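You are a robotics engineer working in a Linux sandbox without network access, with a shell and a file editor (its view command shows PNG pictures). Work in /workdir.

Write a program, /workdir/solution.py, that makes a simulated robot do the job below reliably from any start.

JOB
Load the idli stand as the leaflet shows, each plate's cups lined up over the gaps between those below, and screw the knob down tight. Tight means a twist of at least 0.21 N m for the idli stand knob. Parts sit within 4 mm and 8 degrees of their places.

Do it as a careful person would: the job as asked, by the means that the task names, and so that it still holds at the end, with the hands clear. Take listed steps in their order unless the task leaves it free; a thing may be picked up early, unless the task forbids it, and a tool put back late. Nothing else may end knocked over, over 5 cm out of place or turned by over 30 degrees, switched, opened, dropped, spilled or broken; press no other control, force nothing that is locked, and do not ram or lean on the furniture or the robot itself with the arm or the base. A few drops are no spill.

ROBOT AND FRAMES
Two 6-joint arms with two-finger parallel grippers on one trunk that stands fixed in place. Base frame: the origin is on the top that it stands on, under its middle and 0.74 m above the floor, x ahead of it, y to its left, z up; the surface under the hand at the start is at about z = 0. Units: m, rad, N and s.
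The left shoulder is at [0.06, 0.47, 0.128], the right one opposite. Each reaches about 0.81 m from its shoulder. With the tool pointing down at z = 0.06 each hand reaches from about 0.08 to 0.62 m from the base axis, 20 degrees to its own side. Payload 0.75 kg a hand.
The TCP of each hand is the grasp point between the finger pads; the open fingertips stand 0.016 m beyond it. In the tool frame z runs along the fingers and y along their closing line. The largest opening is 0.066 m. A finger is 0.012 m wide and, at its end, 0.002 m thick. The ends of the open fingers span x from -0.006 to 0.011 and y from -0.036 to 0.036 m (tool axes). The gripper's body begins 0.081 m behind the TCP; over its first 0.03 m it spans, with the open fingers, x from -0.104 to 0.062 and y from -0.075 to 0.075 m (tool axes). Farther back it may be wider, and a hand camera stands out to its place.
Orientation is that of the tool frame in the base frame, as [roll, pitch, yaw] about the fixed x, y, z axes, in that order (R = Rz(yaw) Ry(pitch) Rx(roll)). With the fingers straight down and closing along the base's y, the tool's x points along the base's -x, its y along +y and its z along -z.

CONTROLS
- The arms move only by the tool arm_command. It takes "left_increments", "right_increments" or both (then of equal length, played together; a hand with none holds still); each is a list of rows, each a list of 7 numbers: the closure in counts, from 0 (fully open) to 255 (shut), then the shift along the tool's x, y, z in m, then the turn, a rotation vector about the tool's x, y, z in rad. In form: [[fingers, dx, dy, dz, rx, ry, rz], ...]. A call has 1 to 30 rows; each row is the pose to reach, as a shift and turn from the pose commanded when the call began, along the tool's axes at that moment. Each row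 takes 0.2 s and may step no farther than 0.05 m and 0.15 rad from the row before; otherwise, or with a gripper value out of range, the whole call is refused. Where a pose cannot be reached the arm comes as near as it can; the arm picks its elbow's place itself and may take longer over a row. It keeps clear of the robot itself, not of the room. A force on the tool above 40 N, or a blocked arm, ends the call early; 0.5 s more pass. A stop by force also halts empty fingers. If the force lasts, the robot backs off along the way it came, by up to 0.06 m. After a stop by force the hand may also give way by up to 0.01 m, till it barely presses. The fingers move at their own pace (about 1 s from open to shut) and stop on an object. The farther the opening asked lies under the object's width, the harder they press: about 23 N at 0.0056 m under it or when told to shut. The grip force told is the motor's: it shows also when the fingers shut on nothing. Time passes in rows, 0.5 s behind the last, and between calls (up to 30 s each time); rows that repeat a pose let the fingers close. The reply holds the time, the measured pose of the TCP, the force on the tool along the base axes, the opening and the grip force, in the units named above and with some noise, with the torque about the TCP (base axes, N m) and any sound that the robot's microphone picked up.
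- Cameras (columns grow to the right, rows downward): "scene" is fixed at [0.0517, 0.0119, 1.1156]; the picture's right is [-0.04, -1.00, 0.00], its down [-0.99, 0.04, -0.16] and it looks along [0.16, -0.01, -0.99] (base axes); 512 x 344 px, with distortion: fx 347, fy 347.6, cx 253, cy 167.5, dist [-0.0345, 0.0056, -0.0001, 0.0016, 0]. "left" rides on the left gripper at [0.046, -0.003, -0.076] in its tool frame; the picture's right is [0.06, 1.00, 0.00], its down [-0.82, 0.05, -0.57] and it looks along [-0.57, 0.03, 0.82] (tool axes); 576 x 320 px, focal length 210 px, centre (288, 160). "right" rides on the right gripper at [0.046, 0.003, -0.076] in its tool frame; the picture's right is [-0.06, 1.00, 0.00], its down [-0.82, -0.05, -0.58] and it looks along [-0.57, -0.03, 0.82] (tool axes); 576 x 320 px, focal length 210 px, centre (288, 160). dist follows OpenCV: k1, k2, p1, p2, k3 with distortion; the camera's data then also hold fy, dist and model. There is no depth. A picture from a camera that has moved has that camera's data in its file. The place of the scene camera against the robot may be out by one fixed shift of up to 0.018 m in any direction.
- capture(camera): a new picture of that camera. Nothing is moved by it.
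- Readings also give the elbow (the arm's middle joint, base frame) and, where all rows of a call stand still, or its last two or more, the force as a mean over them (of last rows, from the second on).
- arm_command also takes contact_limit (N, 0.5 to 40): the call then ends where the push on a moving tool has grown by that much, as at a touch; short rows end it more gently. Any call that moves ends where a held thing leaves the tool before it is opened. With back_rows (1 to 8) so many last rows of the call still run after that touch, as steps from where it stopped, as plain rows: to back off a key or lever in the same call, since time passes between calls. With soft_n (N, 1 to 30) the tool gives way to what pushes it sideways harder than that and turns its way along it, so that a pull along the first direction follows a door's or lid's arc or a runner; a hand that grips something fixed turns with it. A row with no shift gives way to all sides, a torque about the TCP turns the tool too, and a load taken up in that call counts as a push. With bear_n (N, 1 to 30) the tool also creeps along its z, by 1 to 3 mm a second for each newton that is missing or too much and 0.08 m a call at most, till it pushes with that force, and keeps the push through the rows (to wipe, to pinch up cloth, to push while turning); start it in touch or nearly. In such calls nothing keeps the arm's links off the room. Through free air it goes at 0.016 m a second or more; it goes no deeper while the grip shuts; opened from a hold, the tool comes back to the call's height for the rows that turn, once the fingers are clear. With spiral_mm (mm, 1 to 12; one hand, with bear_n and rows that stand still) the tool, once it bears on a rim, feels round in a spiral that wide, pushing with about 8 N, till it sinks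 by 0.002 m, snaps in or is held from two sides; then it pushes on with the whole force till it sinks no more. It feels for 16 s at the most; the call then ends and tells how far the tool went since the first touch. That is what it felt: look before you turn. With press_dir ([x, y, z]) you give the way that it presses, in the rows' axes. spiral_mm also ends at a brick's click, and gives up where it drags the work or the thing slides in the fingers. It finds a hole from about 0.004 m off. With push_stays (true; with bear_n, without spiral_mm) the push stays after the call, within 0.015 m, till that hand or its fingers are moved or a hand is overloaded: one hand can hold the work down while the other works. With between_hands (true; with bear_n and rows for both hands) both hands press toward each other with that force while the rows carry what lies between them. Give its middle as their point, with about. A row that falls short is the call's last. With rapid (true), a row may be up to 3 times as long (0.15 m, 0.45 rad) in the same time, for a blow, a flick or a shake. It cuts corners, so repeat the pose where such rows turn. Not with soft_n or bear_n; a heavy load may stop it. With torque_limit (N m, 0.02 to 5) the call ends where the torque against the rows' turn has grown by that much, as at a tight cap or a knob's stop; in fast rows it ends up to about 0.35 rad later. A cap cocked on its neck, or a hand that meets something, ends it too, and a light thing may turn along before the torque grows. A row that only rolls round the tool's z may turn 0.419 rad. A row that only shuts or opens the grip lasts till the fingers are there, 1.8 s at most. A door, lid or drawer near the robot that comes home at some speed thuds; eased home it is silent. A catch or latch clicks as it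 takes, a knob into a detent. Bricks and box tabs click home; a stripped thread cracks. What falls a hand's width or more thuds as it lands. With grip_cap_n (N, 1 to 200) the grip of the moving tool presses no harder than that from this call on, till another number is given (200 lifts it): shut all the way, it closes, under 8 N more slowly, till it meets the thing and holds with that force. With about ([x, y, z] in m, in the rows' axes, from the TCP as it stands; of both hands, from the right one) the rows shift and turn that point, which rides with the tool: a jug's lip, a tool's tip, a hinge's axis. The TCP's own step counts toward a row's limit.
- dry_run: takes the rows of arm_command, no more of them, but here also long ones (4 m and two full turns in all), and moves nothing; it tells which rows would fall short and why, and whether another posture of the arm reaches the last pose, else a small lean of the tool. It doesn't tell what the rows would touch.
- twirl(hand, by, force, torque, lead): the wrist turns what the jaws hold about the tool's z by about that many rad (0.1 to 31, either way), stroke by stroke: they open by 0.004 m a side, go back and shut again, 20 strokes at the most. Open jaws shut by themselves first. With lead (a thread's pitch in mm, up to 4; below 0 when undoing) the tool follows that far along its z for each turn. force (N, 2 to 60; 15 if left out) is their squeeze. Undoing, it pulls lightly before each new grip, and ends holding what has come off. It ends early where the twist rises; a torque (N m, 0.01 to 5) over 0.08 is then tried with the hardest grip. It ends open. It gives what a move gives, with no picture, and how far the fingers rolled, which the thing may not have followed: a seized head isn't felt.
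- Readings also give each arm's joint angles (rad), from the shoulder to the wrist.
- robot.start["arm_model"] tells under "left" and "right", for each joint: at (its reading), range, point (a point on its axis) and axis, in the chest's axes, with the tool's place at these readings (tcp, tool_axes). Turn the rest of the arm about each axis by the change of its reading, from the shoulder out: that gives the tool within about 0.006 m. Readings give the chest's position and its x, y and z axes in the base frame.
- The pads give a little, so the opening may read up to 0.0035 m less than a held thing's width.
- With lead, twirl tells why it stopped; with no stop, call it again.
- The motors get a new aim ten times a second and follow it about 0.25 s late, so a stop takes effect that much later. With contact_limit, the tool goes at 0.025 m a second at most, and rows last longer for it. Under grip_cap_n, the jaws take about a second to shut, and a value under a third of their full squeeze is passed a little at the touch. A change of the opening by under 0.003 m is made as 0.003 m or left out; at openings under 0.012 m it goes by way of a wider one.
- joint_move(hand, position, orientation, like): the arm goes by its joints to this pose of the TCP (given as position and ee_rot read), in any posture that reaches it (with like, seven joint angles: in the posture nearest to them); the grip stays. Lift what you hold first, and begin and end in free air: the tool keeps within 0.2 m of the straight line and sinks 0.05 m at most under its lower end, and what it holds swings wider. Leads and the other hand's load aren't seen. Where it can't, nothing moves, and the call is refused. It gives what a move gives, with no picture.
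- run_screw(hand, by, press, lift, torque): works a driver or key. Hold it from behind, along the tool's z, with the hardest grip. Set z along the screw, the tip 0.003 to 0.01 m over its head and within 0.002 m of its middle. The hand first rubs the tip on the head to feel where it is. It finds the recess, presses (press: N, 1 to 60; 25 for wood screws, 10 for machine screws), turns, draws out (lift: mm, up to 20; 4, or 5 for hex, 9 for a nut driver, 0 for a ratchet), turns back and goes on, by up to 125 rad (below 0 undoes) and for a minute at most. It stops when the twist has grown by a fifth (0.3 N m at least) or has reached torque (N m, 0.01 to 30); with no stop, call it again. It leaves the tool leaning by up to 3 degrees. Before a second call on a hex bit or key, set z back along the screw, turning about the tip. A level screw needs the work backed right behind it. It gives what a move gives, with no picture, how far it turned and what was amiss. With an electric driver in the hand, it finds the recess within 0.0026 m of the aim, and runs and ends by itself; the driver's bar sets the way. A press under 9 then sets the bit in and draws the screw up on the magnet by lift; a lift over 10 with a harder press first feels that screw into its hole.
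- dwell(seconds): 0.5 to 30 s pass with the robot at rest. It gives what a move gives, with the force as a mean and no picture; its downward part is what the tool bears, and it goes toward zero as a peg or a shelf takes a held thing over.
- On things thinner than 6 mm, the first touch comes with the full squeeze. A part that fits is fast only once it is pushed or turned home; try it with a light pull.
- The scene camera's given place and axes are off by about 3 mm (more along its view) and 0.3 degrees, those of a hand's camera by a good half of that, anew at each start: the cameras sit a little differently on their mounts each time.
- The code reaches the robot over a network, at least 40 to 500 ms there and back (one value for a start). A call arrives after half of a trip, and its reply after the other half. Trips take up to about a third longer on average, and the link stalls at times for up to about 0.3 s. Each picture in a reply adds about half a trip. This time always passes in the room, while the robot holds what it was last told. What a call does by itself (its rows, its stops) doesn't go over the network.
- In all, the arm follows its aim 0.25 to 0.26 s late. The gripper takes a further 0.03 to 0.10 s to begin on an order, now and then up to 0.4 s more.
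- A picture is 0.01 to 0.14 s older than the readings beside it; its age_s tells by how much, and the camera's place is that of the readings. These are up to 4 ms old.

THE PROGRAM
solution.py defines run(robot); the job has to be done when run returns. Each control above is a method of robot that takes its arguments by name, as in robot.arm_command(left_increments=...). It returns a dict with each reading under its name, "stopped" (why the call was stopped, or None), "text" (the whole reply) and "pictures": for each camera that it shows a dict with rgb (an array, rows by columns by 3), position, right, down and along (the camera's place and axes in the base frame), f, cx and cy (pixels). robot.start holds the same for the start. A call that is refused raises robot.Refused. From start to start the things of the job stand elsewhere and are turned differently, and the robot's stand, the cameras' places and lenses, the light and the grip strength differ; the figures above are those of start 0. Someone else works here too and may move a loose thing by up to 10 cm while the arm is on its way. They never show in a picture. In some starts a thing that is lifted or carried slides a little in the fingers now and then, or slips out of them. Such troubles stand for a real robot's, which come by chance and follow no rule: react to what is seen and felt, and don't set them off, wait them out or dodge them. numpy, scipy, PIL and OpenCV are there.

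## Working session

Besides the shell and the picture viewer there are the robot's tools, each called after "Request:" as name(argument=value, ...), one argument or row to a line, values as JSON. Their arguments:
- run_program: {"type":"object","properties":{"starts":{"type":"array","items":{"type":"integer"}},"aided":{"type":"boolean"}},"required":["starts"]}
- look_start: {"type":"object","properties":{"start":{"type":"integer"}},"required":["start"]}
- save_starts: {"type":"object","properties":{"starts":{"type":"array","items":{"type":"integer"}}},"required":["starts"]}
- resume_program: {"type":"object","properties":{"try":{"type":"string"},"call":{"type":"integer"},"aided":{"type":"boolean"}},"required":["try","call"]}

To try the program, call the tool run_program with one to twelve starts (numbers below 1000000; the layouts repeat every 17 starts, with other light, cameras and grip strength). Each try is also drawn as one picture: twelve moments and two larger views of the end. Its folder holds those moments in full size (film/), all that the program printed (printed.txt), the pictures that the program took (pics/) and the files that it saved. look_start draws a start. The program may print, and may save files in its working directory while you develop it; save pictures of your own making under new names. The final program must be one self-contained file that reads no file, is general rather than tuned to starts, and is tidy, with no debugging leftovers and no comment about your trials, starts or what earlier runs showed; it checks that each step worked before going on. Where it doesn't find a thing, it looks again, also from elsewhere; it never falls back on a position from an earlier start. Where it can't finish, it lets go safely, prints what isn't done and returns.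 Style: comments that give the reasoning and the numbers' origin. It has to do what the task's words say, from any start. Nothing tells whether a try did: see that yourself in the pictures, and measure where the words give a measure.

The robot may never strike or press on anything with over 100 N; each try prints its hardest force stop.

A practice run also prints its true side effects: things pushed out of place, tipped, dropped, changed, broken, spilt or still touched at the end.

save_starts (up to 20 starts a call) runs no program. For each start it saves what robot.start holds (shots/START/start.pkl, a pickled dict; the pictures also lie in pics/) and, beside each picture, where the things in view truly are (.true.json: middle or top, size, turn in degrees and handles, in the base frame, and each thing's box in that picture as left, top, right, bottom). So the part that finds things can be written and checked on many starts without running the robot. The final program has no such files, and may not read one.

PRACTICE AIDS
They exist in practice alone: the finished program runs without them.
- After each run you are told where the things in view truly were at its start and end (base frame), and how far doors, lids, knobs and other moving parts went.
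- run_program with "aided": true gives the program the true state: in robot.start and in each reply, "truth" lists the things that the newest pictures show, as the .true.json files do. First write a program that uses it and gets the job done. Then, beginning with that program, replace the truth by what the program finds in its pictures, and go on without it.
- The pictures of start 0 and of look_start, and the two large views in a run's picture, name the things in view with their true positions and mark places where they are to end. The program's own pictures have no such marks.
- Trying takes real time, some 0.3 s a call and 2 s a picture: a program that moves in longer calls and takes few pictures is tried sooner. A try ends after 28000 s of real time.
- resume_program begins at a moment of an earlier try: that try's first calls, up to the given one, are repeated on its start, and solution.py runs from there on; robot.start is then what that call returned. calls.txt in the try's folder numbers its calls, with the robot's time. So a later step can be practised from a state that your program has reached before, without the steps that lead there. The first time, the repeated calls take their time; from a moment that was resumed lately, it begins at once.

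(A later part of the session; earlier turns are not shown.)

```bash
cd /workdir && ls && wc -l src/* && cat src/a_geom.py src/b_see.py
```

```text
__pycache__
dev
pics
runs
shots
solution.py
src
start0
v
  171 src/a_geom.py
  315 src/b_see.py
  169 src/c_arm.py
   78 src/d_find.py
  106 src/e_plan.py
  159 src/f_scene.py
  300 src/g_job.py
 1298 total
import copy
from collections import namedtuple

import cv2
import numpy as np

MM = 1e-3
DEG = np.pi / 180
UP = np.array([0.0, 0.0, 1.0])
QUARTER = np.pi / 2

# ---------------------------------------------------------------- the parts
# Sizes measured in close-up pictures. A part's frame lies on its axis, at the
# level where it would touch the table.
HEIGHT = {"spacer": 17 * MM, "collar": 9 * MM, "plate": 27 * MM, "knob": 26 * MM, "stand": 162 * MM}
RADIUS = {"spacer": 9.5 * MM, "collar": 14.2 * MM, "plate": 83 * MM, "knob": 16.4 * MM, "stand": 60.3 * MM}
HUB_RADIUS = 10 * MM
SHEET = 14 * MM           # top of a plate's sheet, and of the batter
CUP_RING, CUP_RADIUS = 46.6 * MM, 28.5 * MM
BORE, CHAMFER = 4.3 * MM, 1.0 * MM
FOOT = 3.6 * MM           # thickness of the stand's disc
ROD_RADIUS, THREAD_RADIUS, THREAD_LENGTH = 3.7 * MM, 4.0 * MM, 14 * MM


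# ----------------------------------------------------------------- geometry
def turn(vector):
    return cv2.Rodrigues(np.asarray(vector, float))[0]


def turn_vector(matrix):
    sine = 0.5 * np.array([matrix[2, 1] - matrix[1, 2], matrix[0, 2] - matrix[2, 0], matrix[1, 0] - matrix[0, 1]])
    size = np.linalg.norm(sine)
    return sine * np.arctan2(size, (np.trace(matrix) - 1) / 2) / max(size, 1e-12)


def frame(position=(0, 0, 0), axes=None):
    pose = np.eye(4)
    pose[:3, 3] = position
    if axes is not None:
        pose[:3, :3] = axes
    return pose


def twist(six):
    """Pose from a shift and a rotation vector."""
    return frame(six[:3], turn(six[3:]))


def spin(axis, angle):
    return frame(axes=turn(np.eye(3)[axis] * angle))


def inverse(pose):
    return frame(-pose[:3, :3].T @ pose[:3, 3], pose[:3, :3].T)


def squared_up(pose):
    """The nearest pose with exactly square axes; rounding errors would otherwise grow from step to step."""
    left, _, right = np.linalg.svd(pose[:3, :3])
    return frame(pose[:3, 3], left @ right)


def carry(pose, points):
    return points @ pose[:3, :3].T + pose[:3, 3]


def shifted(pose, shift):
    return frame(shift) @ pose


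def adjoint(pose):
    """Takes a small twist given in `pose`'s frame into the frame that `pose` is given in."""
    out = np.zeros((6, 6))
    out[:3, :3] = out[3:, 3:] = pose[:3, :3]
    out[:3, 3:] = np.cross(pose[:3, 3], pose[:3, :3].T).T
    return out


def wrap(angle, period=2 * np.pi):
    return (angle + period / 2) % period - period / 2


def unit(angle):
    angle = np.asarray(angle, float)
    return np.stack([np.cos(angle), np.sin(angle), 0 * angle], -1)


def attitude(heading, lean):
    """Tool axes with the fingers leaning from straight down toward `heading`, the camera behind them."""
    return (spin(2, heading) @ spin(1, np.pi - lean))[:3, :3]


def heading_of(tool):
    return np.arctan2(-tool[0, 1], tool[1, 1])


def yaw_of(pose):
    return np.arctan2(pose[1, 0], pose[0, 0])


def read_pose(reply, side):
    roll, pitch, yaw = reply[side + "_ee_rot"]
    return frame(reply[side + "_position"]) @ spin(2, yaw) @ spin(1, pitch) @ spin(0, roll)


def camera_pose(picture):
    axes = np.column_stack([picture["right"], picture["down"], picture["along"]])
    return squared_up(frame(picture["position"], axes))


# --------------------------------------------------------------- arm model
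class Chain:
    """Kinematics of one arm: as its motors read it, and as it truly is for given error terms."""

    AXES = (2, 1, 1, 2, 1, 2)
    # Spreads of the error terms. The joints' zero offsets make up the stated
    # 2 to 6 degrees; the mount's spread is the stated one.
    SPREAD = np.concatenate([
        [0.012, 0.012, 0.015, 0.03, 0.03, 0.03],          # joint zeros
        [0.003] * 3 + [0.008] * 3,                        # foot of the arm
        ([0.0004] * 3 + [0.0015] * 3) * 5,                # links
        [0.0015] * 3 + [0.004] * 3,                       # camera mount
        [0.02] * 4,                                       # sag under its own weight, rad per m of lever
        [0.01] * 4,                                       # more sag under a plate
    ])

    def __init__(self, start, side):
        model = start["arm_model"][side]
        points = np.array(model["point"]) + start["chest position"]
        tcp = np.array(model["tcp"]) + start["chest position"]
        self.shoulder = points[1]
        self.upper = np.linalg.norm(points[3] - points[1])
        self.fore = np.linalg.norm(points[5] - points[3])
        self.hand = np.linalg.norm(tcp - points[5])
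        self.mount = inverse(read_pose(start, side)) @ camera_pose(start["pictures"][side])

    def joints(self, pose):
        """Bearing, upper arm's slope, elbow's bend (0 is straight), forearm roll, wrist bend, hand roll."""
        to_wrist = pose[:3, 3] - self.hand * pose[:3, 2] - self.shoulder
        span = np.linalg.norm(to_wrist)
        cosine = (span ** 2 - self.upper ** 2 - self.fore ** 2) / (2 * self.upper * self.fore)
        elbow = np.arccos(np.clip(cosine, -1, 1))
        bearing = np.arctan2(to_wrist[1], to_wrist[0])
        slope = np.arccos(to_wrist[2] / span) - np.arctan2(self.fore * np.sin(elbow),
                                                           self.upper + self.fore * np.cos(elbow))
        wrist = (turn(UP * bearing) @ turn([0, slope + elbow, 0])).T @ pose[:3, :3]
        return np.array([bearing, slope, elbow, np.arctan2(wrist[1, 2], wrist[0, 2]),
                         np.arccos(np.clip(wrist[2, 2], -1, 1)), np.arctan2(wrist[2, 1], -wrist[2, 0])])

    def links(self, angles, faults=np.zeros((6, 6))):
        """The frame ahead of each joint, then the tool's."""
        pose, out = frame(self.shoulder), []
        for axis, angle, fault, length in zip(self.AXES, angles, faults, (0, self.upper, self.fore, 0, 0, self.hand)):
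            out.append(pose @ twist(fault))
            pose = out[-1] @ spin(axis, angle) @ frame(UP * length)
        return out + [pose]

    def true(self, read, errors, load):
        """True tool and camera poses for a read pose, and the camera's twist (base frame) per error term."""
        angles = self.joints(read)
        weight_at = read[:3, 3] - 0.1 * read[:3, 2]
        levers = np.zeros((6, 8))
        for j, link in enumerate(self.links(angles)[1:5], 1):
            for k, point in ((j - 1, weight_at), (j + 3, read[:3, 3])):
                levers[j, k] = -np.cross(link[:3, self.AXES[j]], point - link[:3, 3])[2]
        levers[:, 4:] *= load
        links = self.links(angles + errors[:6] + levers @ errors[48:], errors[6:42].reshape(6, 6))
        camera = links[6] @ self.mount @ twist(errors[42:48])
        moves = [adjoint(link) for link in links[:6]]
        by_joint = np.column_stack([move[:, 3 + axis] for move, axis in zip(moves, self.AXES)])
        return links[6], camera, np.hstack([by_joint, *moves, adjoint(camera), by_joint @ levers])


# ----------------------------------------------------------------- pictures
# Corners of one finger in the tool frame: x, distance outward from its pad, z.
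FINGER = np.array([[-4.5, 0, 16.5], [8, 0, 16.5], [-4.5, 3, 16.5], [8, 3, 16.5], [29, 0, -50], [27, 16, -45],
                   [-18, 0, -66], [-18, 25, -66], [36, 0, -66], [36, 25, -60]]) * MM


class View:
    """One picture of a hand camera, with the pose that the motors read for it."""

    def __init__(self, picture, side, chain, width, load):
        self.side, self.load = side, load
        self.read = camera_pose(picture) @ inverse(chain.mount)
        self.focal = picture["f"]
        self.centre = np.array([picture["cx"], picture["cy"]]) - 0.5
        # The square root evens out the grain between dark and bright areas.
        self.colour = cv2.GaussianBlur(np.sqrt(picture["rgb"].astype(np.float32) / 255), (0, 0), 0.6)
        self.gray = self.colour.mean(axis=2)
        self.red = 2 * (self.colour[..., 0] - self.colour[..., 1])
        self.free = np.zeros(self.gray.shape, np.uint8)
        self.free[3:-3, 3:-3] = 1
        for sign in (-1, 1):
            corners = (FINGER + [0, width / 2, 0]) * [1, sign, 1]
            pixels = self.project(carry(inverse(chain.mount), corners)).astype(np.int32)
            cv2.fillConvexPoly(self.free, cv2.convexHull(pixels), 0)
        self.free = cv2.erode(self.free, np.ones((7, 7), np.uint8))
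        self.blinds = []     # discs that hide what is behind them: (pose in the camera's frame, radius)

    def project(self, points):
        pixels = points[..., :2] / np.maximum(points[..., 2:], 5 * MM) * self.focal + self.centre
        return np.clip(pixels, -1e4, 1e4)

    def sees(self, points):
        pixels = self.project(points)
        seen = (points[..., 2] > 0.02) & (sample(self.free, pixels, cv2.INTER_NEAREST) > 0)
        for disc, radius in self.blinds:
            middle, normal = disc[:3, 3], disc[:3, 2]
            share = (middle @ normal) / (points @ normal + 1e-9)
            inside = np.linalg.norm(points * share[..., None] - middle, axis=-1) < radius
            seen &= ~(inside & (share > 0) & (share < 1) & (abs((points - middle) @ normal) > 6 * MM))
        return seen


def sample(image, pixels, how=cv2.INTER_LINEAR):
    grid = pixels.astype(np.float32).reshape(-1, pixels.shape[-2], 2)
    return cv2.remap(image, grid, None, how).reshape(pixels.shape[:-1] + image.shape[2:])


def outline(kind, eye, focal, covered=0.0, mounted=False):
    """Points on the edges that a part shows to an eye: rows of place, direction, outward direction, polarity.

    Polarity 1 means brighter inside, -1 darker inside, 0 either way. Other parts hide the
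    rod or the hub up to the height `covered`; a `mounted` part has the rod through its bore.
    """
    rows = []

    def circle(radius, z, polarity, half=0, at=(0, 0, 0)):
        to_eye = eye - at - UP * z
        count = int(np.clip(2 * np.pi * radius * focal / np.linalg.norm(to_eye) / 3.5, 10, 56))
        out = unit(np.arctan2(to_eye[1], to_eye[0]) + (np.arange(count) + 0.5) * 2 * np.pi / count)
        out = out[half * (out @ to_eye - radius) >= 0]      # half: 1 the near side, -1 the far side
        rows.append(np.column_stack([out * radius + at + UP * z, np.cross(UP, out), out, np.full(len(out), polarity)]))

    def flanks(radius, low, high, polarity):
        away = np.hypot(eye[0], eye[1])
        if away < 2 * radius or high <= low:
            return
        count = int(np.clip((high - low) * away * focal / np.sum((eye - UP * high) ** 2) / 3.5, 2, 24))
        for sign in (-1, 1):
            out = unit(np.arctan2(eye[1], eye[0]) + sign * np.arccos(radius / away))
            rows.append(np.array([[*(out * radius + UP * z), *UP, *out, polarity]
                                  for z in np.linspace(low, high, count)]))

    def bore(top):
        circle(BORE + CHAMFER, top, -1, 1)
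        if not mounted:
            circle(BORE, top - CHAMFER, -1, -1)

    radius, top = RADIUS[kind], HEIGHT[kind]
    close = np.linalg.norm(eye - UP * top) < 0.2     # from farther off the small edges blur into each other
    if kind == "plate":
        for cup in unit(np.arange(4) * QUARTER):
            circle(CUP_RADIUS, SHEET, 1, at=cup * CUP_RING)
        circle(radius, SHEET, 1, -1)
        if close and not covered:
            bore(top)
            circle(HUB_RADIUS, top, 0, -1)
            flanks(HUB_RADIUS, SHEET + 2 * MM, top - 2 * MM, 0)
    elif kind == "stand":
        if covered < 40 * MM:
            circle(radius, FOOT, 1)
        flanks(THREAD_RADIUS, max(covered, top - THREAD_LENGTH) + MM, top - 2 * MM, 0)
        flanks(ROD_RADIUS, max(covered + 6 * MM, top - 0.07), top - THREAD_LENGTH - 3 * MM, 0)
    elif kind == "knob":
        # Six lobes; this is their mean radius, and that of the flat top.
        circle(14.8 * MM, top - 1.5 * MM, 1, -1)
        circle(15.3 * MM, 9.5 * MM, 1, 1)
        flanks(15.8 * MM, 11 * MM, top - 4 * MM, 1)
    else:
        # Steel is brighter than the table, but may be darker than a plate behind it.
        if close or not mounted:
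            circle(radius, top, not mounted, -1)
            circle(radius - 0.2 * MM, top, not mounted, 1)
        if close:
            bore(top)
            flanks(radius, 2 * MM, top - 2 * MM, 0)
            circle(radius, 0, 0, 1)
    return np.vstack(rows) if rows else np.zeros((0, 10))


class Contour:
    """A part's outline laid over a picture, for a pose given in the camera's frame."""

    def __init__(self, view, thing, pose):
        self.view, self.kind, self.pose = view, thing.kind, pose
        self.image = view.red if thing.kind == "knob" else view.gray
        rows = outline(thing.kind, inverse(pose)[:3, 3], view.focal, thing.covered, thing.mounted)
        self.total = len(rows)
        self.rows = rows[view.sees(carry(pose, rows[:, :3]))] if len(rows) else rows
        self.support = 0.0

    def lay(self, motion):
        """Pixels, outward normals, and the pixels moved along those per unit of twist."""
        pose = self.pose @ twist(motion)
        points = carry(pose, self.rows[:, :3])
        pixels = self.view.project(points)
        along, out = (self.view.project(points + 1e-5 * self.rows[:, k:k + 3] @ pose[:3, :3].T) - pixels for k in (3, 6))
        normals = along[:, ::-1] * [1, -1] / (np.linalg.norm(along, axis=1, keepdims=True) + 1e-12)
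        normals *= np.sign(np.sum(normals * out, axis=1, keepdims=True))
        slope = np.column_stack([normals, -np.sum(normals * points[:, :2], axis=1) / points[:, 2]])
        slope = slope * self.view.focal / points[:, 2:] @ pose[:3, :3]
        return pixels, normals, np.hstack([slope, np.cross(self.rows[:, :3], slope)])

    def steps(self, pixels, normals, half):
        """Brightness step across each edge point, signed so that the expected one is positive."""
        step = sample(self.image, pixels - half * normals) - sample(self.image, pixels + half * normals)
        return np.where(self.rows[:, 9] == 0, abs(step), step * self.rows[:, 9])

    def best_shift(self, reach):
        """The shift in the picture, up to `reach` pixels, at which most of the outline meets an edge."""
        pixels, normals, _ = self.lay(np.zeros(6))
        ticks = np.arange(-np.ceil(reach), np.ceil(reach) + 1)
        shifts = np.stack(np.meshgrid(ticks, ticks), -1).reshape(-1, 1, 2)
        # Capped, so that one glaring edge cannot outvote many faint ones.
        scores = np.tanh(self.steps(pixels + shifts, normals, 1.2) / 0.1).mean(axis=1)
        scores -= 0.1 * np.sum(shifts[:, 0] ** 2, axis=1) / reach ** 2
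        return shifts[scores.argmax(), 0], scores.max()

    def edges(self, pixels, normals, reach):
        """Distance along each normal to the best edge within `reach` pixels, and whether there is one."""
        ticks = np.arange(-reach - 0.5, reach + 0.6, 0.5)
        steps = self.steps(pixels + ticks[:, None, None] * normals, normals, 0.8)
        peaks = (steps[1:-1] >= steps[:-2]) & (steps[1:-1] > steps[2:]) & (steps[1:-1] > 0.018)
        rank = peaks * np.sqrt(abs(steps[1:-1])) * np.exp(-(ticks[1:-1, None] / reach) ** 2)
        best, index = rank.argmax(axis=0) + 1, np.arange(len(pixels))
        before, peak, after = (steps[best + k, index] for k in (-1, 0, 1))
        fine = np.clip(0.25 * (before - after) / np.minimum(before - 2 * peak + after, -1e-6), -0.25, 0.25)
        return ticks[best] + fine, rank.max(axis=0) > 0


def align(contours, prior):
    """Twists that bring the contours onto the picture's edges, given their joint covariance.

    Returns the twists and their covariance, and leaves with each contour the
    share of its points that found an edge.
    """
    count = len(contours)
    motion, stiffness = np.zeros((count, 6)), np.linalg.inv(prior)
    shifts = []
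    for k, contour in enumerate(contours):
        slopes = contour.lay(motion[k])[2]
        spread = np.sqrt(np.einsum("ni,ij,nj->n", slopes, prior[6 * k:6 * k + 6, 6 * k:6 * k + 6], slopes).max())
        shifts.append(contour.best_shift(np.clip(2.5 * spread, 2, 28))[0])
    for reach, tolerance in ((3, 2.0), (3, 1.2), (2, 0.8), (2, 0.7), (1.5, 0.7)):
        targets = []
        for k, contour in enumerate(contours):
            pixels, normals, _ = contour.lay(motion[k])
            distance, found = contour.edges(pixels + shifts[k], normals, reach)
            targets.append((pixels + shifts[k] + normals * distance[:, None], found))
            contour.support = np.mean(found & (abs(distance) < 1.0))
        for step in range(3):
            information, pull = stiffness.copy(), -stiffness @ motion.ravel()
            for k, (contour, (target, found)) in enumerate(zip(contours, targets)):
                pixels, normals, slopes = contour.lay(motion[k])
                miss = np.sum((target - pixels) * normals, axis=1)
                # One pixel per point: three times the scatter, as the errors along an edge go together.
                weight = found / (1 + (miss / (tolerance + (0 if step else np.linalg.norm(shifts[k])))) ** 2)
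                if contour.kind == "knob":
                    weight = weight / 4
                information[6 * k:6 * k + 6, 6 * k:6 * k + 6] += slopes.T @ (slopes * weight[:, None])
                pull[6 * k:6 * k + 6] += slopes.T @ (weight * miss)
            motion += np.linalg.solve(information, pull).reshape(count, 6)
        shifts = np.zeros((count, 2))
    return motion.ravel(), np.linalg.inv(information)


def refit(view, thing, pose, tool):
    """A held part's pose in the camera's frame, found from its last one. `tool` is given in that frame too."""
    view.blinds = []

    def fit(start, spreads):
        for spread in spreads:
            contour = Contour(view, thing, start)
            start = start @ twist(align([contour], np.diag(np.repeat([1.2 * MM, 0.02], 3) * spread) ** 2)[0])
        return contour.support, start

    support, best = fit(pose, (1.0, 0.5))
    return best


# ---------------------------------------------------------------- the world
class Thing:
    def __init__(self, kind, index):
        self.kind, self.index = kind, index     # index: where its x, y, z and yaw stand in the state
        self.covered, self.mounted = 0.0, False
        self.misses = 0                         # pictures in a row that should have shown it and didn't


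class World:
    """Kalman filter over both arms' error terms and the places of the things.

    The read pose of a hand is degrees off, but in a way that a few constant
    terms describe. Every picture of things of known size on the flat table
    refines those terms along with the places.
    """

    NEEDED = {"plate": 0.5, "stand": 0.4, "spacer": 0.5, "collar": 0.5, "knob": 0.35}   # share of an outline

    def __init__(self, chains):
        self.chains, size = chains, len(Chain.SPREAD)
        self.terms = {side: slice(k * size, (k + 1) * size) for k, side in enumerate(chains)}
        self.mean = np.zeros(size * len(chains))
        self.cov = np.diag(np.tile(Chain.SPREAD, len(chains)) ** 2)
        self.things = []

    def add(self, kind, place, spread, on=None):
        self.things.append(Thing(kind, len(self.mean)))
        self.mean, self.cov = np.pad(self.mean, (0, 4)), np.pad(self.cov, (0, 4))
        self.put(self.things[-1], place, spread, on)
        return self.things[-1]

    def put(self, thing, place, spread, on=None):
        """Sets a thing's x, y, z and yaw anew; with `on`, its x and y go with those of that thing."""
        own = slice(thing.index, thing.index + 4)
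        keep = np.eye(len(self.mean))
        keep[own] = 0
        if on:
            keep[thing.index:thing.index + 2, on.index:on.index + 2] = np.eye(2)
        self.mean[own] = place
        self.cov = keep @ self.cov @ keep.T
        self.cov[own, own] += np.diag(np.square(spread))

    def loosen(self, things, spread):
        """Allows for the things having moved, together, by about this x, y, z and yaw."""
        for axis, amount in enumerate(spread):
            where = [thing.index + axis for thing in things]
            self.cov[np.ix_(where, where)] += amount ** 2

    def place(self, thing):
        return self.mean[thing.index:thing.index + 3].copy()

    def yaw(self, thing):
        return self.mean[thing.index + 3]

    def pose(self, thing):
        return frame(self.place(thing), turn(UP * self.yaw(thing)))

    def all(self, kind):
        return [thing for thing in self.things if thing.kind == kind]

    def apart(self, thing, place):
        return np.linalg.norm((self.place(thing) - place)[:2])

    def true(self, side, read, load):
        return self.chains[side].true(read, self.mean[self.terms[side]], load)

    def camera(self, view):
        return self.true(view.side, view.read, view.load)[1]

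    def observe(self, view, things):
        """Takes in a picture. Returns the things that it confirms, and those that it should show but doesn't."""
        _, camera, by_term = self.true(view.side, view.read, view.load)
        missed, entries = [], []
        for thing in things:
            pose = inverse(camera) @ self.pose(thing)
            contour = Contour(view, thing, pose)
            height = (inverse(pose)[2, 3] - SHEET) / np.linalg.norm(pose[:3, 3])
            # Far or grazing views add bias rather than knowledge.
            if (len(contour.rows) >= max(8, 0.3 * contour.total) and np.linalg.norm(pose[:3, 3]) < 0.6
                    and (height > 0.2 or thing.kind == "stand")):
                entries.append((thing, contour))
        while entries:
            gain = np.zeros((6 * len(entries), len(self.mean)))
            by_camera = np.vstack([-adjoint(inverse(contour.pose)) for _, contour in entries])
            gain[:, self.terms[view.side]] = by_camera @ adjoint(inverse(camera)) @ by_term
            for k, (thing, _) in enumerate(entries):
                gain[6 * k:6 * k + 3, thing.index:thing.index + 3] = self.pose(thing)[:3, :3].T
                gain[6 * k + 5, thing.index + 3] = 1
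            # What the terms leave unexplained in a camera's pose, and the bias of one outline's fit.
            stray = np.diag(np.repeat([0.25 * MM, 0.0012], 3) ** 2)
            bias = np.diag(np.tile(np.repeat([0.2 * MM, 0.002], 3), len(entries)) ** 2)
            prior = gain @ self.cov @ gain.T + by_camera @ stray @ by_camera.T + bias
            motion, posterior = align([contour for _, contour in entries], prior)
            worst = min(entries, key=lambda entry: entry[1].support - self.NEEDED[entry[0].kind])
            if worst[1].support < self.NEEDED[worst[0].kind]:
                entries.remove(worst)
                missed.append(worst[0])
                continue
            blend = np.linalg.solve(prior, gain @ self.cov).T
            self.mean = self.mean + blend @ motion
            self.cov = self.cov - blend @ (prior - posterior) @ blend.T
            self.cov = (self.cov + self.cov.T) / 2
            break
        return [thing for thing, _ in entries], missed
```

```bash
cd /workdir && cat src/c_arm.py src/d_find.py src/e_plan.py
```

```text
# ----------------------------------------------------------------- the arms
class Mishap(Exception):
    """A step did not work out. The job takes a fresh look and goes on from what it finds."""


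class Arm:
    """Moves one hand to true poses. Commands and readings are in the motors' terms; the world translates."""

    FULL_OPENING = 0.066
    # How far a command must lead each joint, going up and going down in angle, before
    # friction lets it follow (rad). Gravity makes the two unequal. The values are on
    # the low side, so as not to overshoot; every small step corrects them.
    LEAD = {1: np.array([1, -3, -1, 3, 2, 3]) * 1e-3, -1: np.array([-1.5, -34, -12, -4, -7, -4]) * 1e-3}
    SLACK = np.array([0.8, 2.5, 4, 6, 6, 6]) * 1e-3          # a joint is not reversed for less: it jitters as much
    MORE_LEAD = np.array([5, 28, 14, 14, 10, 12]) * 1e-3     # the most that friction adds to that in any posture

    def __init__(self, robot, side, world):
        self.robot, self.side, self.world, self.chain = robot, side, world, world.chains[side]
        self.reply = robot.start
        self.opening = self.FULL_OPENING
        self.lead, self.way = dict(self.LEAD), np.ones(6)
        self.held = None     # the thing in the fingers
        self.grip = None     # and its pose in the camera's frame
        self.aim = self.read
        self.regain()

    @property
    def read(self):
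        return read_pose(self.reply, self.side)

    @property
    def width(self):
        return self.reply[self.side + "_width"]

    @property
    def load(self):
        return float(bool(self.held) and self.held.kind in ("plate", "stand"))

    @property
    def tool(self):
        return self.world.true(self.side, self.read, self.load)[0]

    @property
    def camera(self):
        return self.world.true(self.side, self.read, self.load)[1]

    @property
    def part(self):
        """The true pose of the held thing."""
        return self.camera @ self.grip

    def holding(self, part):
        """The tool pose that gives the held thing this pose."""
        return part @ inverse(self.part) @ self.tool

    def to_read(self, tool):
        """The reading at which the tool truly has this pose."""
        read = tool
        for _ in range(4):
            read = read @ inverse(self.world.true(self.side, read, self.load)[0]) @ tool
        return read

    def regain(self):
        """Rows count from the commanded pose, which is unknown after a stop. An absolute move sets it anew."""
        self.aim = self.read
        try:
            self.reply = self.robot.joint_move(hand=self.side, position=self.reply[self.side + "_position"],
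                                               orientation=self.reply[self.side + "_ee_rot"],
                                               like=self.reply[self.side + "_joint angles"])
        except self.robot.Refused:
            pass     # then the reading is the best guess, good to about a centimetre

    def play(self, poses, **options):
        counts = int(round(255 * (1 - self.opening / self.FULL_OPENING)))
        for first in range(0, len(poses), 30):
            steps = [inverse(self.aim) @ pose for pose in poses[first:first + 30]]
            rows = [[counts, *map(float, step[:3, 3]), *map(float, turn_vector(step[:3, :3]))] for step in steps]
            self.reply = self.robot.arm_command(**{self.side + "_increments": rows}, **options)
            self.aim = squared_up(self.aim @ steps[-1])
            # Friction leaves the tool up to 3 cm off its command; more means that it has fallen short.
            if self.reply["stopped"] or np.linalg.norm((self.read - self.aim)[:3, 3]) > 0.05:
                reason = self.reply["stopped"] or "it fell short"
                self.regain()
                raise Mishap(f"the {self.side} arm stopped: {reason}")

    def fingers(self, opening):
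        self.opening = opening
        self.play([self.aim] * 3)

    def fits(self, kind):
        """Whether the shut fingers stand as wide as such a part. The pads give by up to 3.5 mm."""
        return -5.5 * MM < self.width - GRIP_WIDTH[kind] < 4 * MM

    def path(self, start, goal, polar=False):
        """Rows from one pose to another: straight, or swung round the shoulder so as to keep clear of it."""
        hub, ends = frame(self.chain.shoulder), []
        for pose in (start, goal):
            bearing = polar * np.arctan2(*(pose - hub)[1::-1, 3])
            local = spin(2, -bearing) @ inverse(hub) @ pose
            # The heading is taken the way round that passes the arm's own direction, not the wrist's stop.
            heading = polar * heading_of(local)
            ends.append((bearing, heading, local[:3, 3], turn(-UP * heading) @ local[:3, :3]))
        (bearing, heading, first, axes), (last_bearing, last_heading, last, last_axes) = ends
        swing, veer, tip = last_bearing - bearing, last_heading - heading, turn_vector(last_axes @ axes.T)
        length = np.hypot(np.linalg.norm(last - first), swing * max(first[0], last[0]))
        # Rows may be 0.05 m and 0.15 rad long, of which the friction's lead takes up to a third.
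        # The ends are eased, which makes the middle rows 1.57 times the mean.
        count = int(1.57 * max(length / 0.028, np.hypot(np.linalg.norm(tip), swing + veer) / 0.1)) + 1
        return [hub @ spin(2, bearing + share * swing)
                @ frame(first + share * (last - first), turn(UP * (heading + share * veer)) @ turn(share * tip) @ axes)
                for share in (1 - np.cos(np.pi * np.arange(1, count + 1) / count)) / 2]

    def follow(self, poses, **options):
        """Goes through read poses, each joint commanded past its goal by the lag that friction gives it."""
        at, rows = self.chain.joints(self.read), [self.aim]
        for pose in poses:
            want = self.chain.joints(pose)
            self.way = np.where(wrap(want - at) * self.way < -self.SLACK, -self.way, self.way)
            at = np.where(wrap(want - at) * self.way > 0, want, at)
            row = self.chain.links(want + np.where(self.way > 0, self.lead[1], self.lead[-1]))[6]
            step = inverse(rows[-1]) @ row
            fits = np.linalg.norm(step[:3, 3]) < 0.048 and np.linalg.norm(turn_vector(step[:3, :3])) < 0.145
            rows += [row] if fits else self.path(rows[-1], row)
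        self.play(rows[1:] + rows[-1:] * 2, **options)     # two rows at rest let the arm catch up

    def move(self, *tools, polar=False):
        """Goes through true tool poses in free air, to within some millimetres."""
        poses = [self.read]
        for tool in tools:
            poses += self.path(poses[-1], self.to_read(tool), polar)
        self.lead = dict(self.LEAD)
        self.follow(poses[1:])

    def rise(self):
        if aloft(self.tool)[2, 3] > self.tool[2, 3] + 0.01:
            self.move(aloft(self.tool))

    def step(self, tool):
        """A short move that also learns the friction here, and so ends within about a millimetre."""
        goal = self.to_read(tool)
        want = self.chain.joints(goal)
        need = wrap(want - self.chain.joints(self.read))
        self.follow(self.path(self.read, goal))
        left = wrap(want - self.chain.joints(self.read))
        for sign, usual in self.LEAD.items():
            # Half of what is left over is learnt, the rest being jitter. The bound keeps the lead
            # from winding up against something that blocks the tool.
            lead = self.lead[sign] + 0.5 * left * (self.way == sign) * (need * sign > 0)
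            self.lead[sign] = usual + np.clip(lead - usual, -self.MORE_LEAD, self.MORE_LEAD)

    def settle(self, tool, across=0.8 * MM, along=1.2 * MM, tries=8):
        """Steps until the tool is this near its goal sideways and in height. Tells whether it got there."""
        for _ in range(tries):
            self.step(tool)
            miss = (self.tool - tool)[:3, 3]
            if np.hypot(*miss[:2]) < across and abs(miss[2]) < along:
                return True
        return False

    def look(self):
        picture = self.robot.capture(camera=self.side)["pictures"][self.side]
        view = View(picture, self.side, self.chain, self.width, self.load)
        if self.held:
            kind = self.held.kind
            view.blinds.append((self.grip @ frame(UP * SHEET), RADIUS[kind] + 3 * MM) if kind == "plate" else
                               (frame(carry(self.grip, UP * HEIGHT[kind] / 2)), RADIUS[kind] + 6 * MM))
        return view


# ------------------------------------------------------------ finding things
LIKELY = 0.38     # a part scores 0.4 to 0.7 in `likeness`; print and reflections stay under 0.35


class Chart:
    """A picture redrawn as seen from straight above, on a grid that covers what the hands can reach."""

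    PITCH = 1.5 * MM
    X, Y = np.meshgrid(np.arange(-0.06, 0.64, PITCH), np.arange(-0.72, 0.72, PITCH))
    # The circles by which a part is found: its height, then each one's radius and whether it is brighter inside.
    RINGS = {"plate": (SHEET, [(CUP_RADIUS, 1)]),
             "stand": (FOOT, [(RADIUS["stand"], 1)]),
             "knob": (20 * MM, [(15.5 * MM, 1)]),
             "collar": (HEIGHT["collar"], [(RADIUS["collar"], 0.65), (BORE + CHAMFER / 2, -0.35)]),
             "spacer": (HEIGHT["spacer"], [(RADIUS["spacer"], 0.6), (BORE + CHAMFER / 2, -0.4)])}

    def __init__(self, view, camera, height, image):
        ground = np.dstack([self.X, self.Y, np.full_like(self.X, height)]).astype(np.float32)
        points = carry(inverse(camera).astype(np.float32), ground)
        self.image = sample(image, view.project(points))
        # Lower than about 35 degrees over the table, a spacer's bore no longer shows.
        steep = np.hypot(self.X - camera[0, 3], self.Y - camera[1, 3]) < 1.45 * (camera[2, 3] - height)
        self.valid = (view.sees(points) & steep).astype(np.float32)

    @classmethod
    def place(cls, index):
        return np.array([cls.X.flat[index], cls.Y.flat[index], 0.0])

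    @classmethod
    def within(cls, place, radius):
        return np.hypot(cls.X - place[0], cls.Y - place[1]) < radius

    def rings(self, rings):
        """At each cell: how strongly the rings about it are edges of the right sign, and how much of them is seen."""
        slopes = np.dstack([cv2.Sobel(self.image, -1, *order) for order in ((1, 0), (0, 1))]) / 8
        # An edge counts by its direction once it is clear of the grain: the steel is dim from one side, glaring from another.
        slopes *= (self.valid / (np.linalg.norm(slopes, axis=2) + 0.015))[..., None]
        half = int(max(radius for radius, _ in rings) / self.PITCH) + 4
        offsets = np.dstack(np.meshgrid(*[np.arange(-half, half + 1.0)] * 2))
        span = np.linalg.norm(offsets, axis=2)
        bands = [np.exp(-0.5 * ((span - radius / self.PITCH) / 0.9) ** 2) for radius, _ in rings]
        kernel = sum(weight * band / band.sum() for band, (_, weight) in zip(bands, rings))
        score = sum(cv2.filter2D(slopes[..., k], -1, -kernel * offsets[..., k] / np.maximum(span, 1)) for k in (0, 1))
        return score, cv2.filter2D(self.valid, -1, abs(kernel))


def likeness(world, views, kind, z):
    """How much each cell looks like the middle of such a part standing at height z (0 to about 0.7), and its yaw."""
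    height, rings = Chart.RINGS[kind]
    charts = (Chart(view, world.camera(view), z + height, view.red if kind == "knob" else view.gray) for view in views)
    score, seen = sum(np.array(chart.rings(rings)) for chart in charts)
    if kind != "plate":
        return score / (seen + 0.5), np.zeros_like(score)
    # Four cups in a square. Before the camera is calibrated each may be some millimetres off.
    score, yaws = cv2.dilate(score, np.ones((3, 3), np.uint8)), np.arange(0, 90, 5) * DEG
    totals = []
    for yaw in yaws:
        cups = np.round(unit(yaw + np.arange(4) * QUARTER)[:, 1::-1] * CUP_RING / Chart.PITCH).astype(int)
        found, shown = (sum(np.roll(layer, cup, (0, 1)) for cup in cups) for layer in (score, seen))
        totals.append(found / np.maximum(shown + 0.5, 3.5))
    return np.max(totals, axis=0), yaws[np.argmax(totals, axis=0)]


def leaflet_distance(world, views):
    """Each cell's distance from the leaflet's foot: from what no view shows as bare table and is no part."""
    least = np.full(Chart.X.shape, np.inf)
    for view in views:
        chart = Chart(view, world.camera(view), 0.0, view.gray)
        table = np.percentile(chart.image[chart.valid > 0], 35)     # most of any view is the dark table
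        least = np.minimum(least, np.where(chart.valid > 0, cv2.blur(chart.image, (5, 5)) / table, np.inf))
    bright = np.isfinite(least) & (least > 1.35)
    for thing in world.things:
        bright[Chart.within(world.place(thing), RADIUS[thing.kind] + 0.02)] = False
    bright = cv2.morphologyEx(bright.astype(np.uint8), cv2.MORPH_OPEN, np.ones((9, 9), np.uint8))
    outside, inside = (cv2.distanceTransform(mask, cv2.DIST_L2, 5) for mask in (1 - bright, bright))
    return Chart.PITCH * (outside - inside)


# ----------------------------------------------------------------- planning
ORDER = ("spacer", "plate") * 4 + ("collar", "knob")     # as the leaflet shows
# Height of each part's frame on the loaded stand. The lowest spacer rests on a boss;
# a plate's hub begins 12 mm above the bottom of its cups.
HUB_FROM, BOSS = 12 * MM, 12 * MM
SEATS = BOSS + np.cumsum([0] + [HEIGHT[below] - HUB_FROM * (above == "plate") for below, above in zip(ORDER, ORDER[1:])])
# Leaning by 32 degrees, the hand's body passes the rod and its camera still clears a plate's rim.
# At 46 degrees it reaches things close beside the plates, and the camera just clears the table.
LEAN, FAR_LEAN = 32 * DEG, 46 * DEG
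FINGERTIP = np.array([7.5, 0, 16]) * MM     # the corner that is lowest in such a lean
GRIP_WIDTH = {"spacer": 19 * MM, "plate": 20 * MM, "collar": 28.4 * MM, "knob": 32 * MM, "stand": 8 * MM}
GRIP_FROM = {"plate": SHEET, "stand": SEATS[8]}     # the fingers take a plate's hub, and the top of the rod
PLAY = 14 * MM          # by so much the fingers stand wider than the part that they go round
CRUISE = 0.225          # TCP height at which a plate clears the rod even when the arm sags by 2 cm

Way = namedtuple("Way", "merit arm heading lean")     # a way to put a hand round a thing


def grasp(kind, place, heading, lean):
    """The tool pose that holds a part standing at `place`, with 2.5 mm of air under the fingers."""
    axes = attitude(heading, lean)
    tip = FINGERTIP * [bool(lean), 1, 1]     # an upright hand has the part on its own axis, so as to turn it
    return frame(place + UP * (GRIP_FROM.get(kind, 0) + 2.5 * MM) - axes @ tip, axes)


def aloft(tool):
    # An upright hand has less reach at that height, and carries only the short knob.
    height = CRUISE - 0.028 * (tool[2, 2] < -0.97)
    return shifted(tool, UP * max(height - tool[2, 3], 0))


def drawn_back(tool, distance):
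    return shifted(tool, -distance * unit(heading_of(tool)))


def box(*spans):
    ticks = [np.linspace(low, high, int((high - low) / 15) + 2) for low, high in spans]
    return np.stack(np.meshgrid(*ticks), -1).reshape(-1, 3) * MM


# Points throughout the hand in the tool frame, from the stated spans and from pictures of it.
HOUSING = box((-104, -64), (-25, 25), (-140, -96))
BODY = np.vstack([box((-35, 25), (-75, 75), (-120, -81)),       # the fingers' rail
                  box((35, 62), (-15, 15), (-95, -70)),         # the camera, with the housing opposite it
                  box((-35, 35), (-35, 35), (-240, -120)),      # motor and wrist
                  HOUSING])
BLADE = np.vstack([box((-4.5 - 0.17 * back, 8 + 0.32 * back), (0, 3 + 0.25 * back), (16 - back, 16 - back))
                   for back in range(0, 81, 8)])
HAND = {kind: np.vstack([BODY] + [(BLADE + [0, (width + PLAY) / 2, 0]) * [1, sign, 1] for sign in (-1, 1)])
        for kind, width in GRIP_WIDTH.items()}


def ease(chain, tool):
    """1 where the arm takes this pose with room to spare, 0 at a joint's limit or a singular posture."""
    _, slope, elbow, roll, bend, hand = chain.joints(tool)
    return min(1.0, (elbow - 0.2) / 0.6, (2.85 - elbow) / 0.3, (1.35 - slope) / 0.2, (bend - 0.25) / 0.25,
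               (2.1 - bend) / 0.15, (2.3 - abs(roll)) / 0.5, (2.9 - abs(hand)) / 0.4)


class Room:
    """What the hands must keep clear of: upright columns, and the leaflet."""

    def __init__(self, world, leaflet, loose, stand=None, level=0):
        """`loose` lie on the table, and the stand bears the first `level` parts."""
        self.leaflet = leaflet
        # Columns are x, y, radius and height. First the mast between the arms, which leans back from a round foot.
        columns = [(0, 0, 0.053, 0.075), (0, 0, 0.035, 0.11), (0, 0, 0.022, 0.16), (-0.02, 0, 0.025, 0.26),
                   (-0.06, 0, 0.035, 1.0)]
        for chain in world.chains.values():
            columns += [(*chain.shoulder[:2], 0.085, 0.09), (*chain.shoulder[:2], 0.07, 0.19)]
        for thing in loose:
            x, y, z = world.place(thing)
            columns += ([(x, y, RADIUS["plate"], z + SHEET), (x, y, HUB_RADIUS, z + HEIGHT["plate"])]
                        if thing.kind == "plate" else [(x, y, RADIUS[thing.kind], z + HEIGHT[thing.kind])])
        if stand:
            x, y, _ = world.place(stand)
            columns += [(x, y, THREAD_RADIUS, HEIGHT["stand"]), (x, y, RADIUS["stand"], FOOT)]
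            columns += [(x, y, RADIUS["plate"], SEATS[k] + SHEET) for k in range(level) if ORDER[k] == "plate"]
        self.columns = np.array(columns)

    def gaps(self, points):
        """Each point's level distance from each column, and from the leaflet."""
        cells = (points[None, :, :2] - Chart.place(0)[:2]) / Chart.PITCH
        cells = np.clip(cells, 0, np.array(Chart.X.shape[::-1]) - 1)
        # The leaflet leans back by half its height; a little less is assumed.
        return (np.linalg.norm(points[:, None, :2] - self.columns[:, :2], axis=2) - self.columns[:, 2],
                sample(self.leaflet, cells)[0] + 0.4 * points[:, 2])

    def free_radius(self, places):
        columns, leaflet = self.gaps(places)
        return np.minimum(columns.min(axis=1), leaflet)

    def clearance(self, points):
        columns, leaflet = self.gaps(points)
        return min(np.maximum(columns, points[:, 2:] - self.columns[:, 3]).min(), leaflet.min())

    def merit(self, chain, tool, kind):
        """Above 0 if the hand can come straight down to this pose with its fingers round such a part; 1 at best."""
        merit = min(ease(chain, tool), ease(chain, aloft(tool)))
        if merit > 0:
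            # 6 mm for what the hand strays on its way down; beyond 26 mm more room is no gain.
            merit = min(merit, (self.clearance(carry(tool, HAND[kind])) - 6 * MM) / (20 * MM))
        # Among equals, the posture with the wrist least turned.
        return merit - 0.02 * abs(chain.joints(tool)[5])
```

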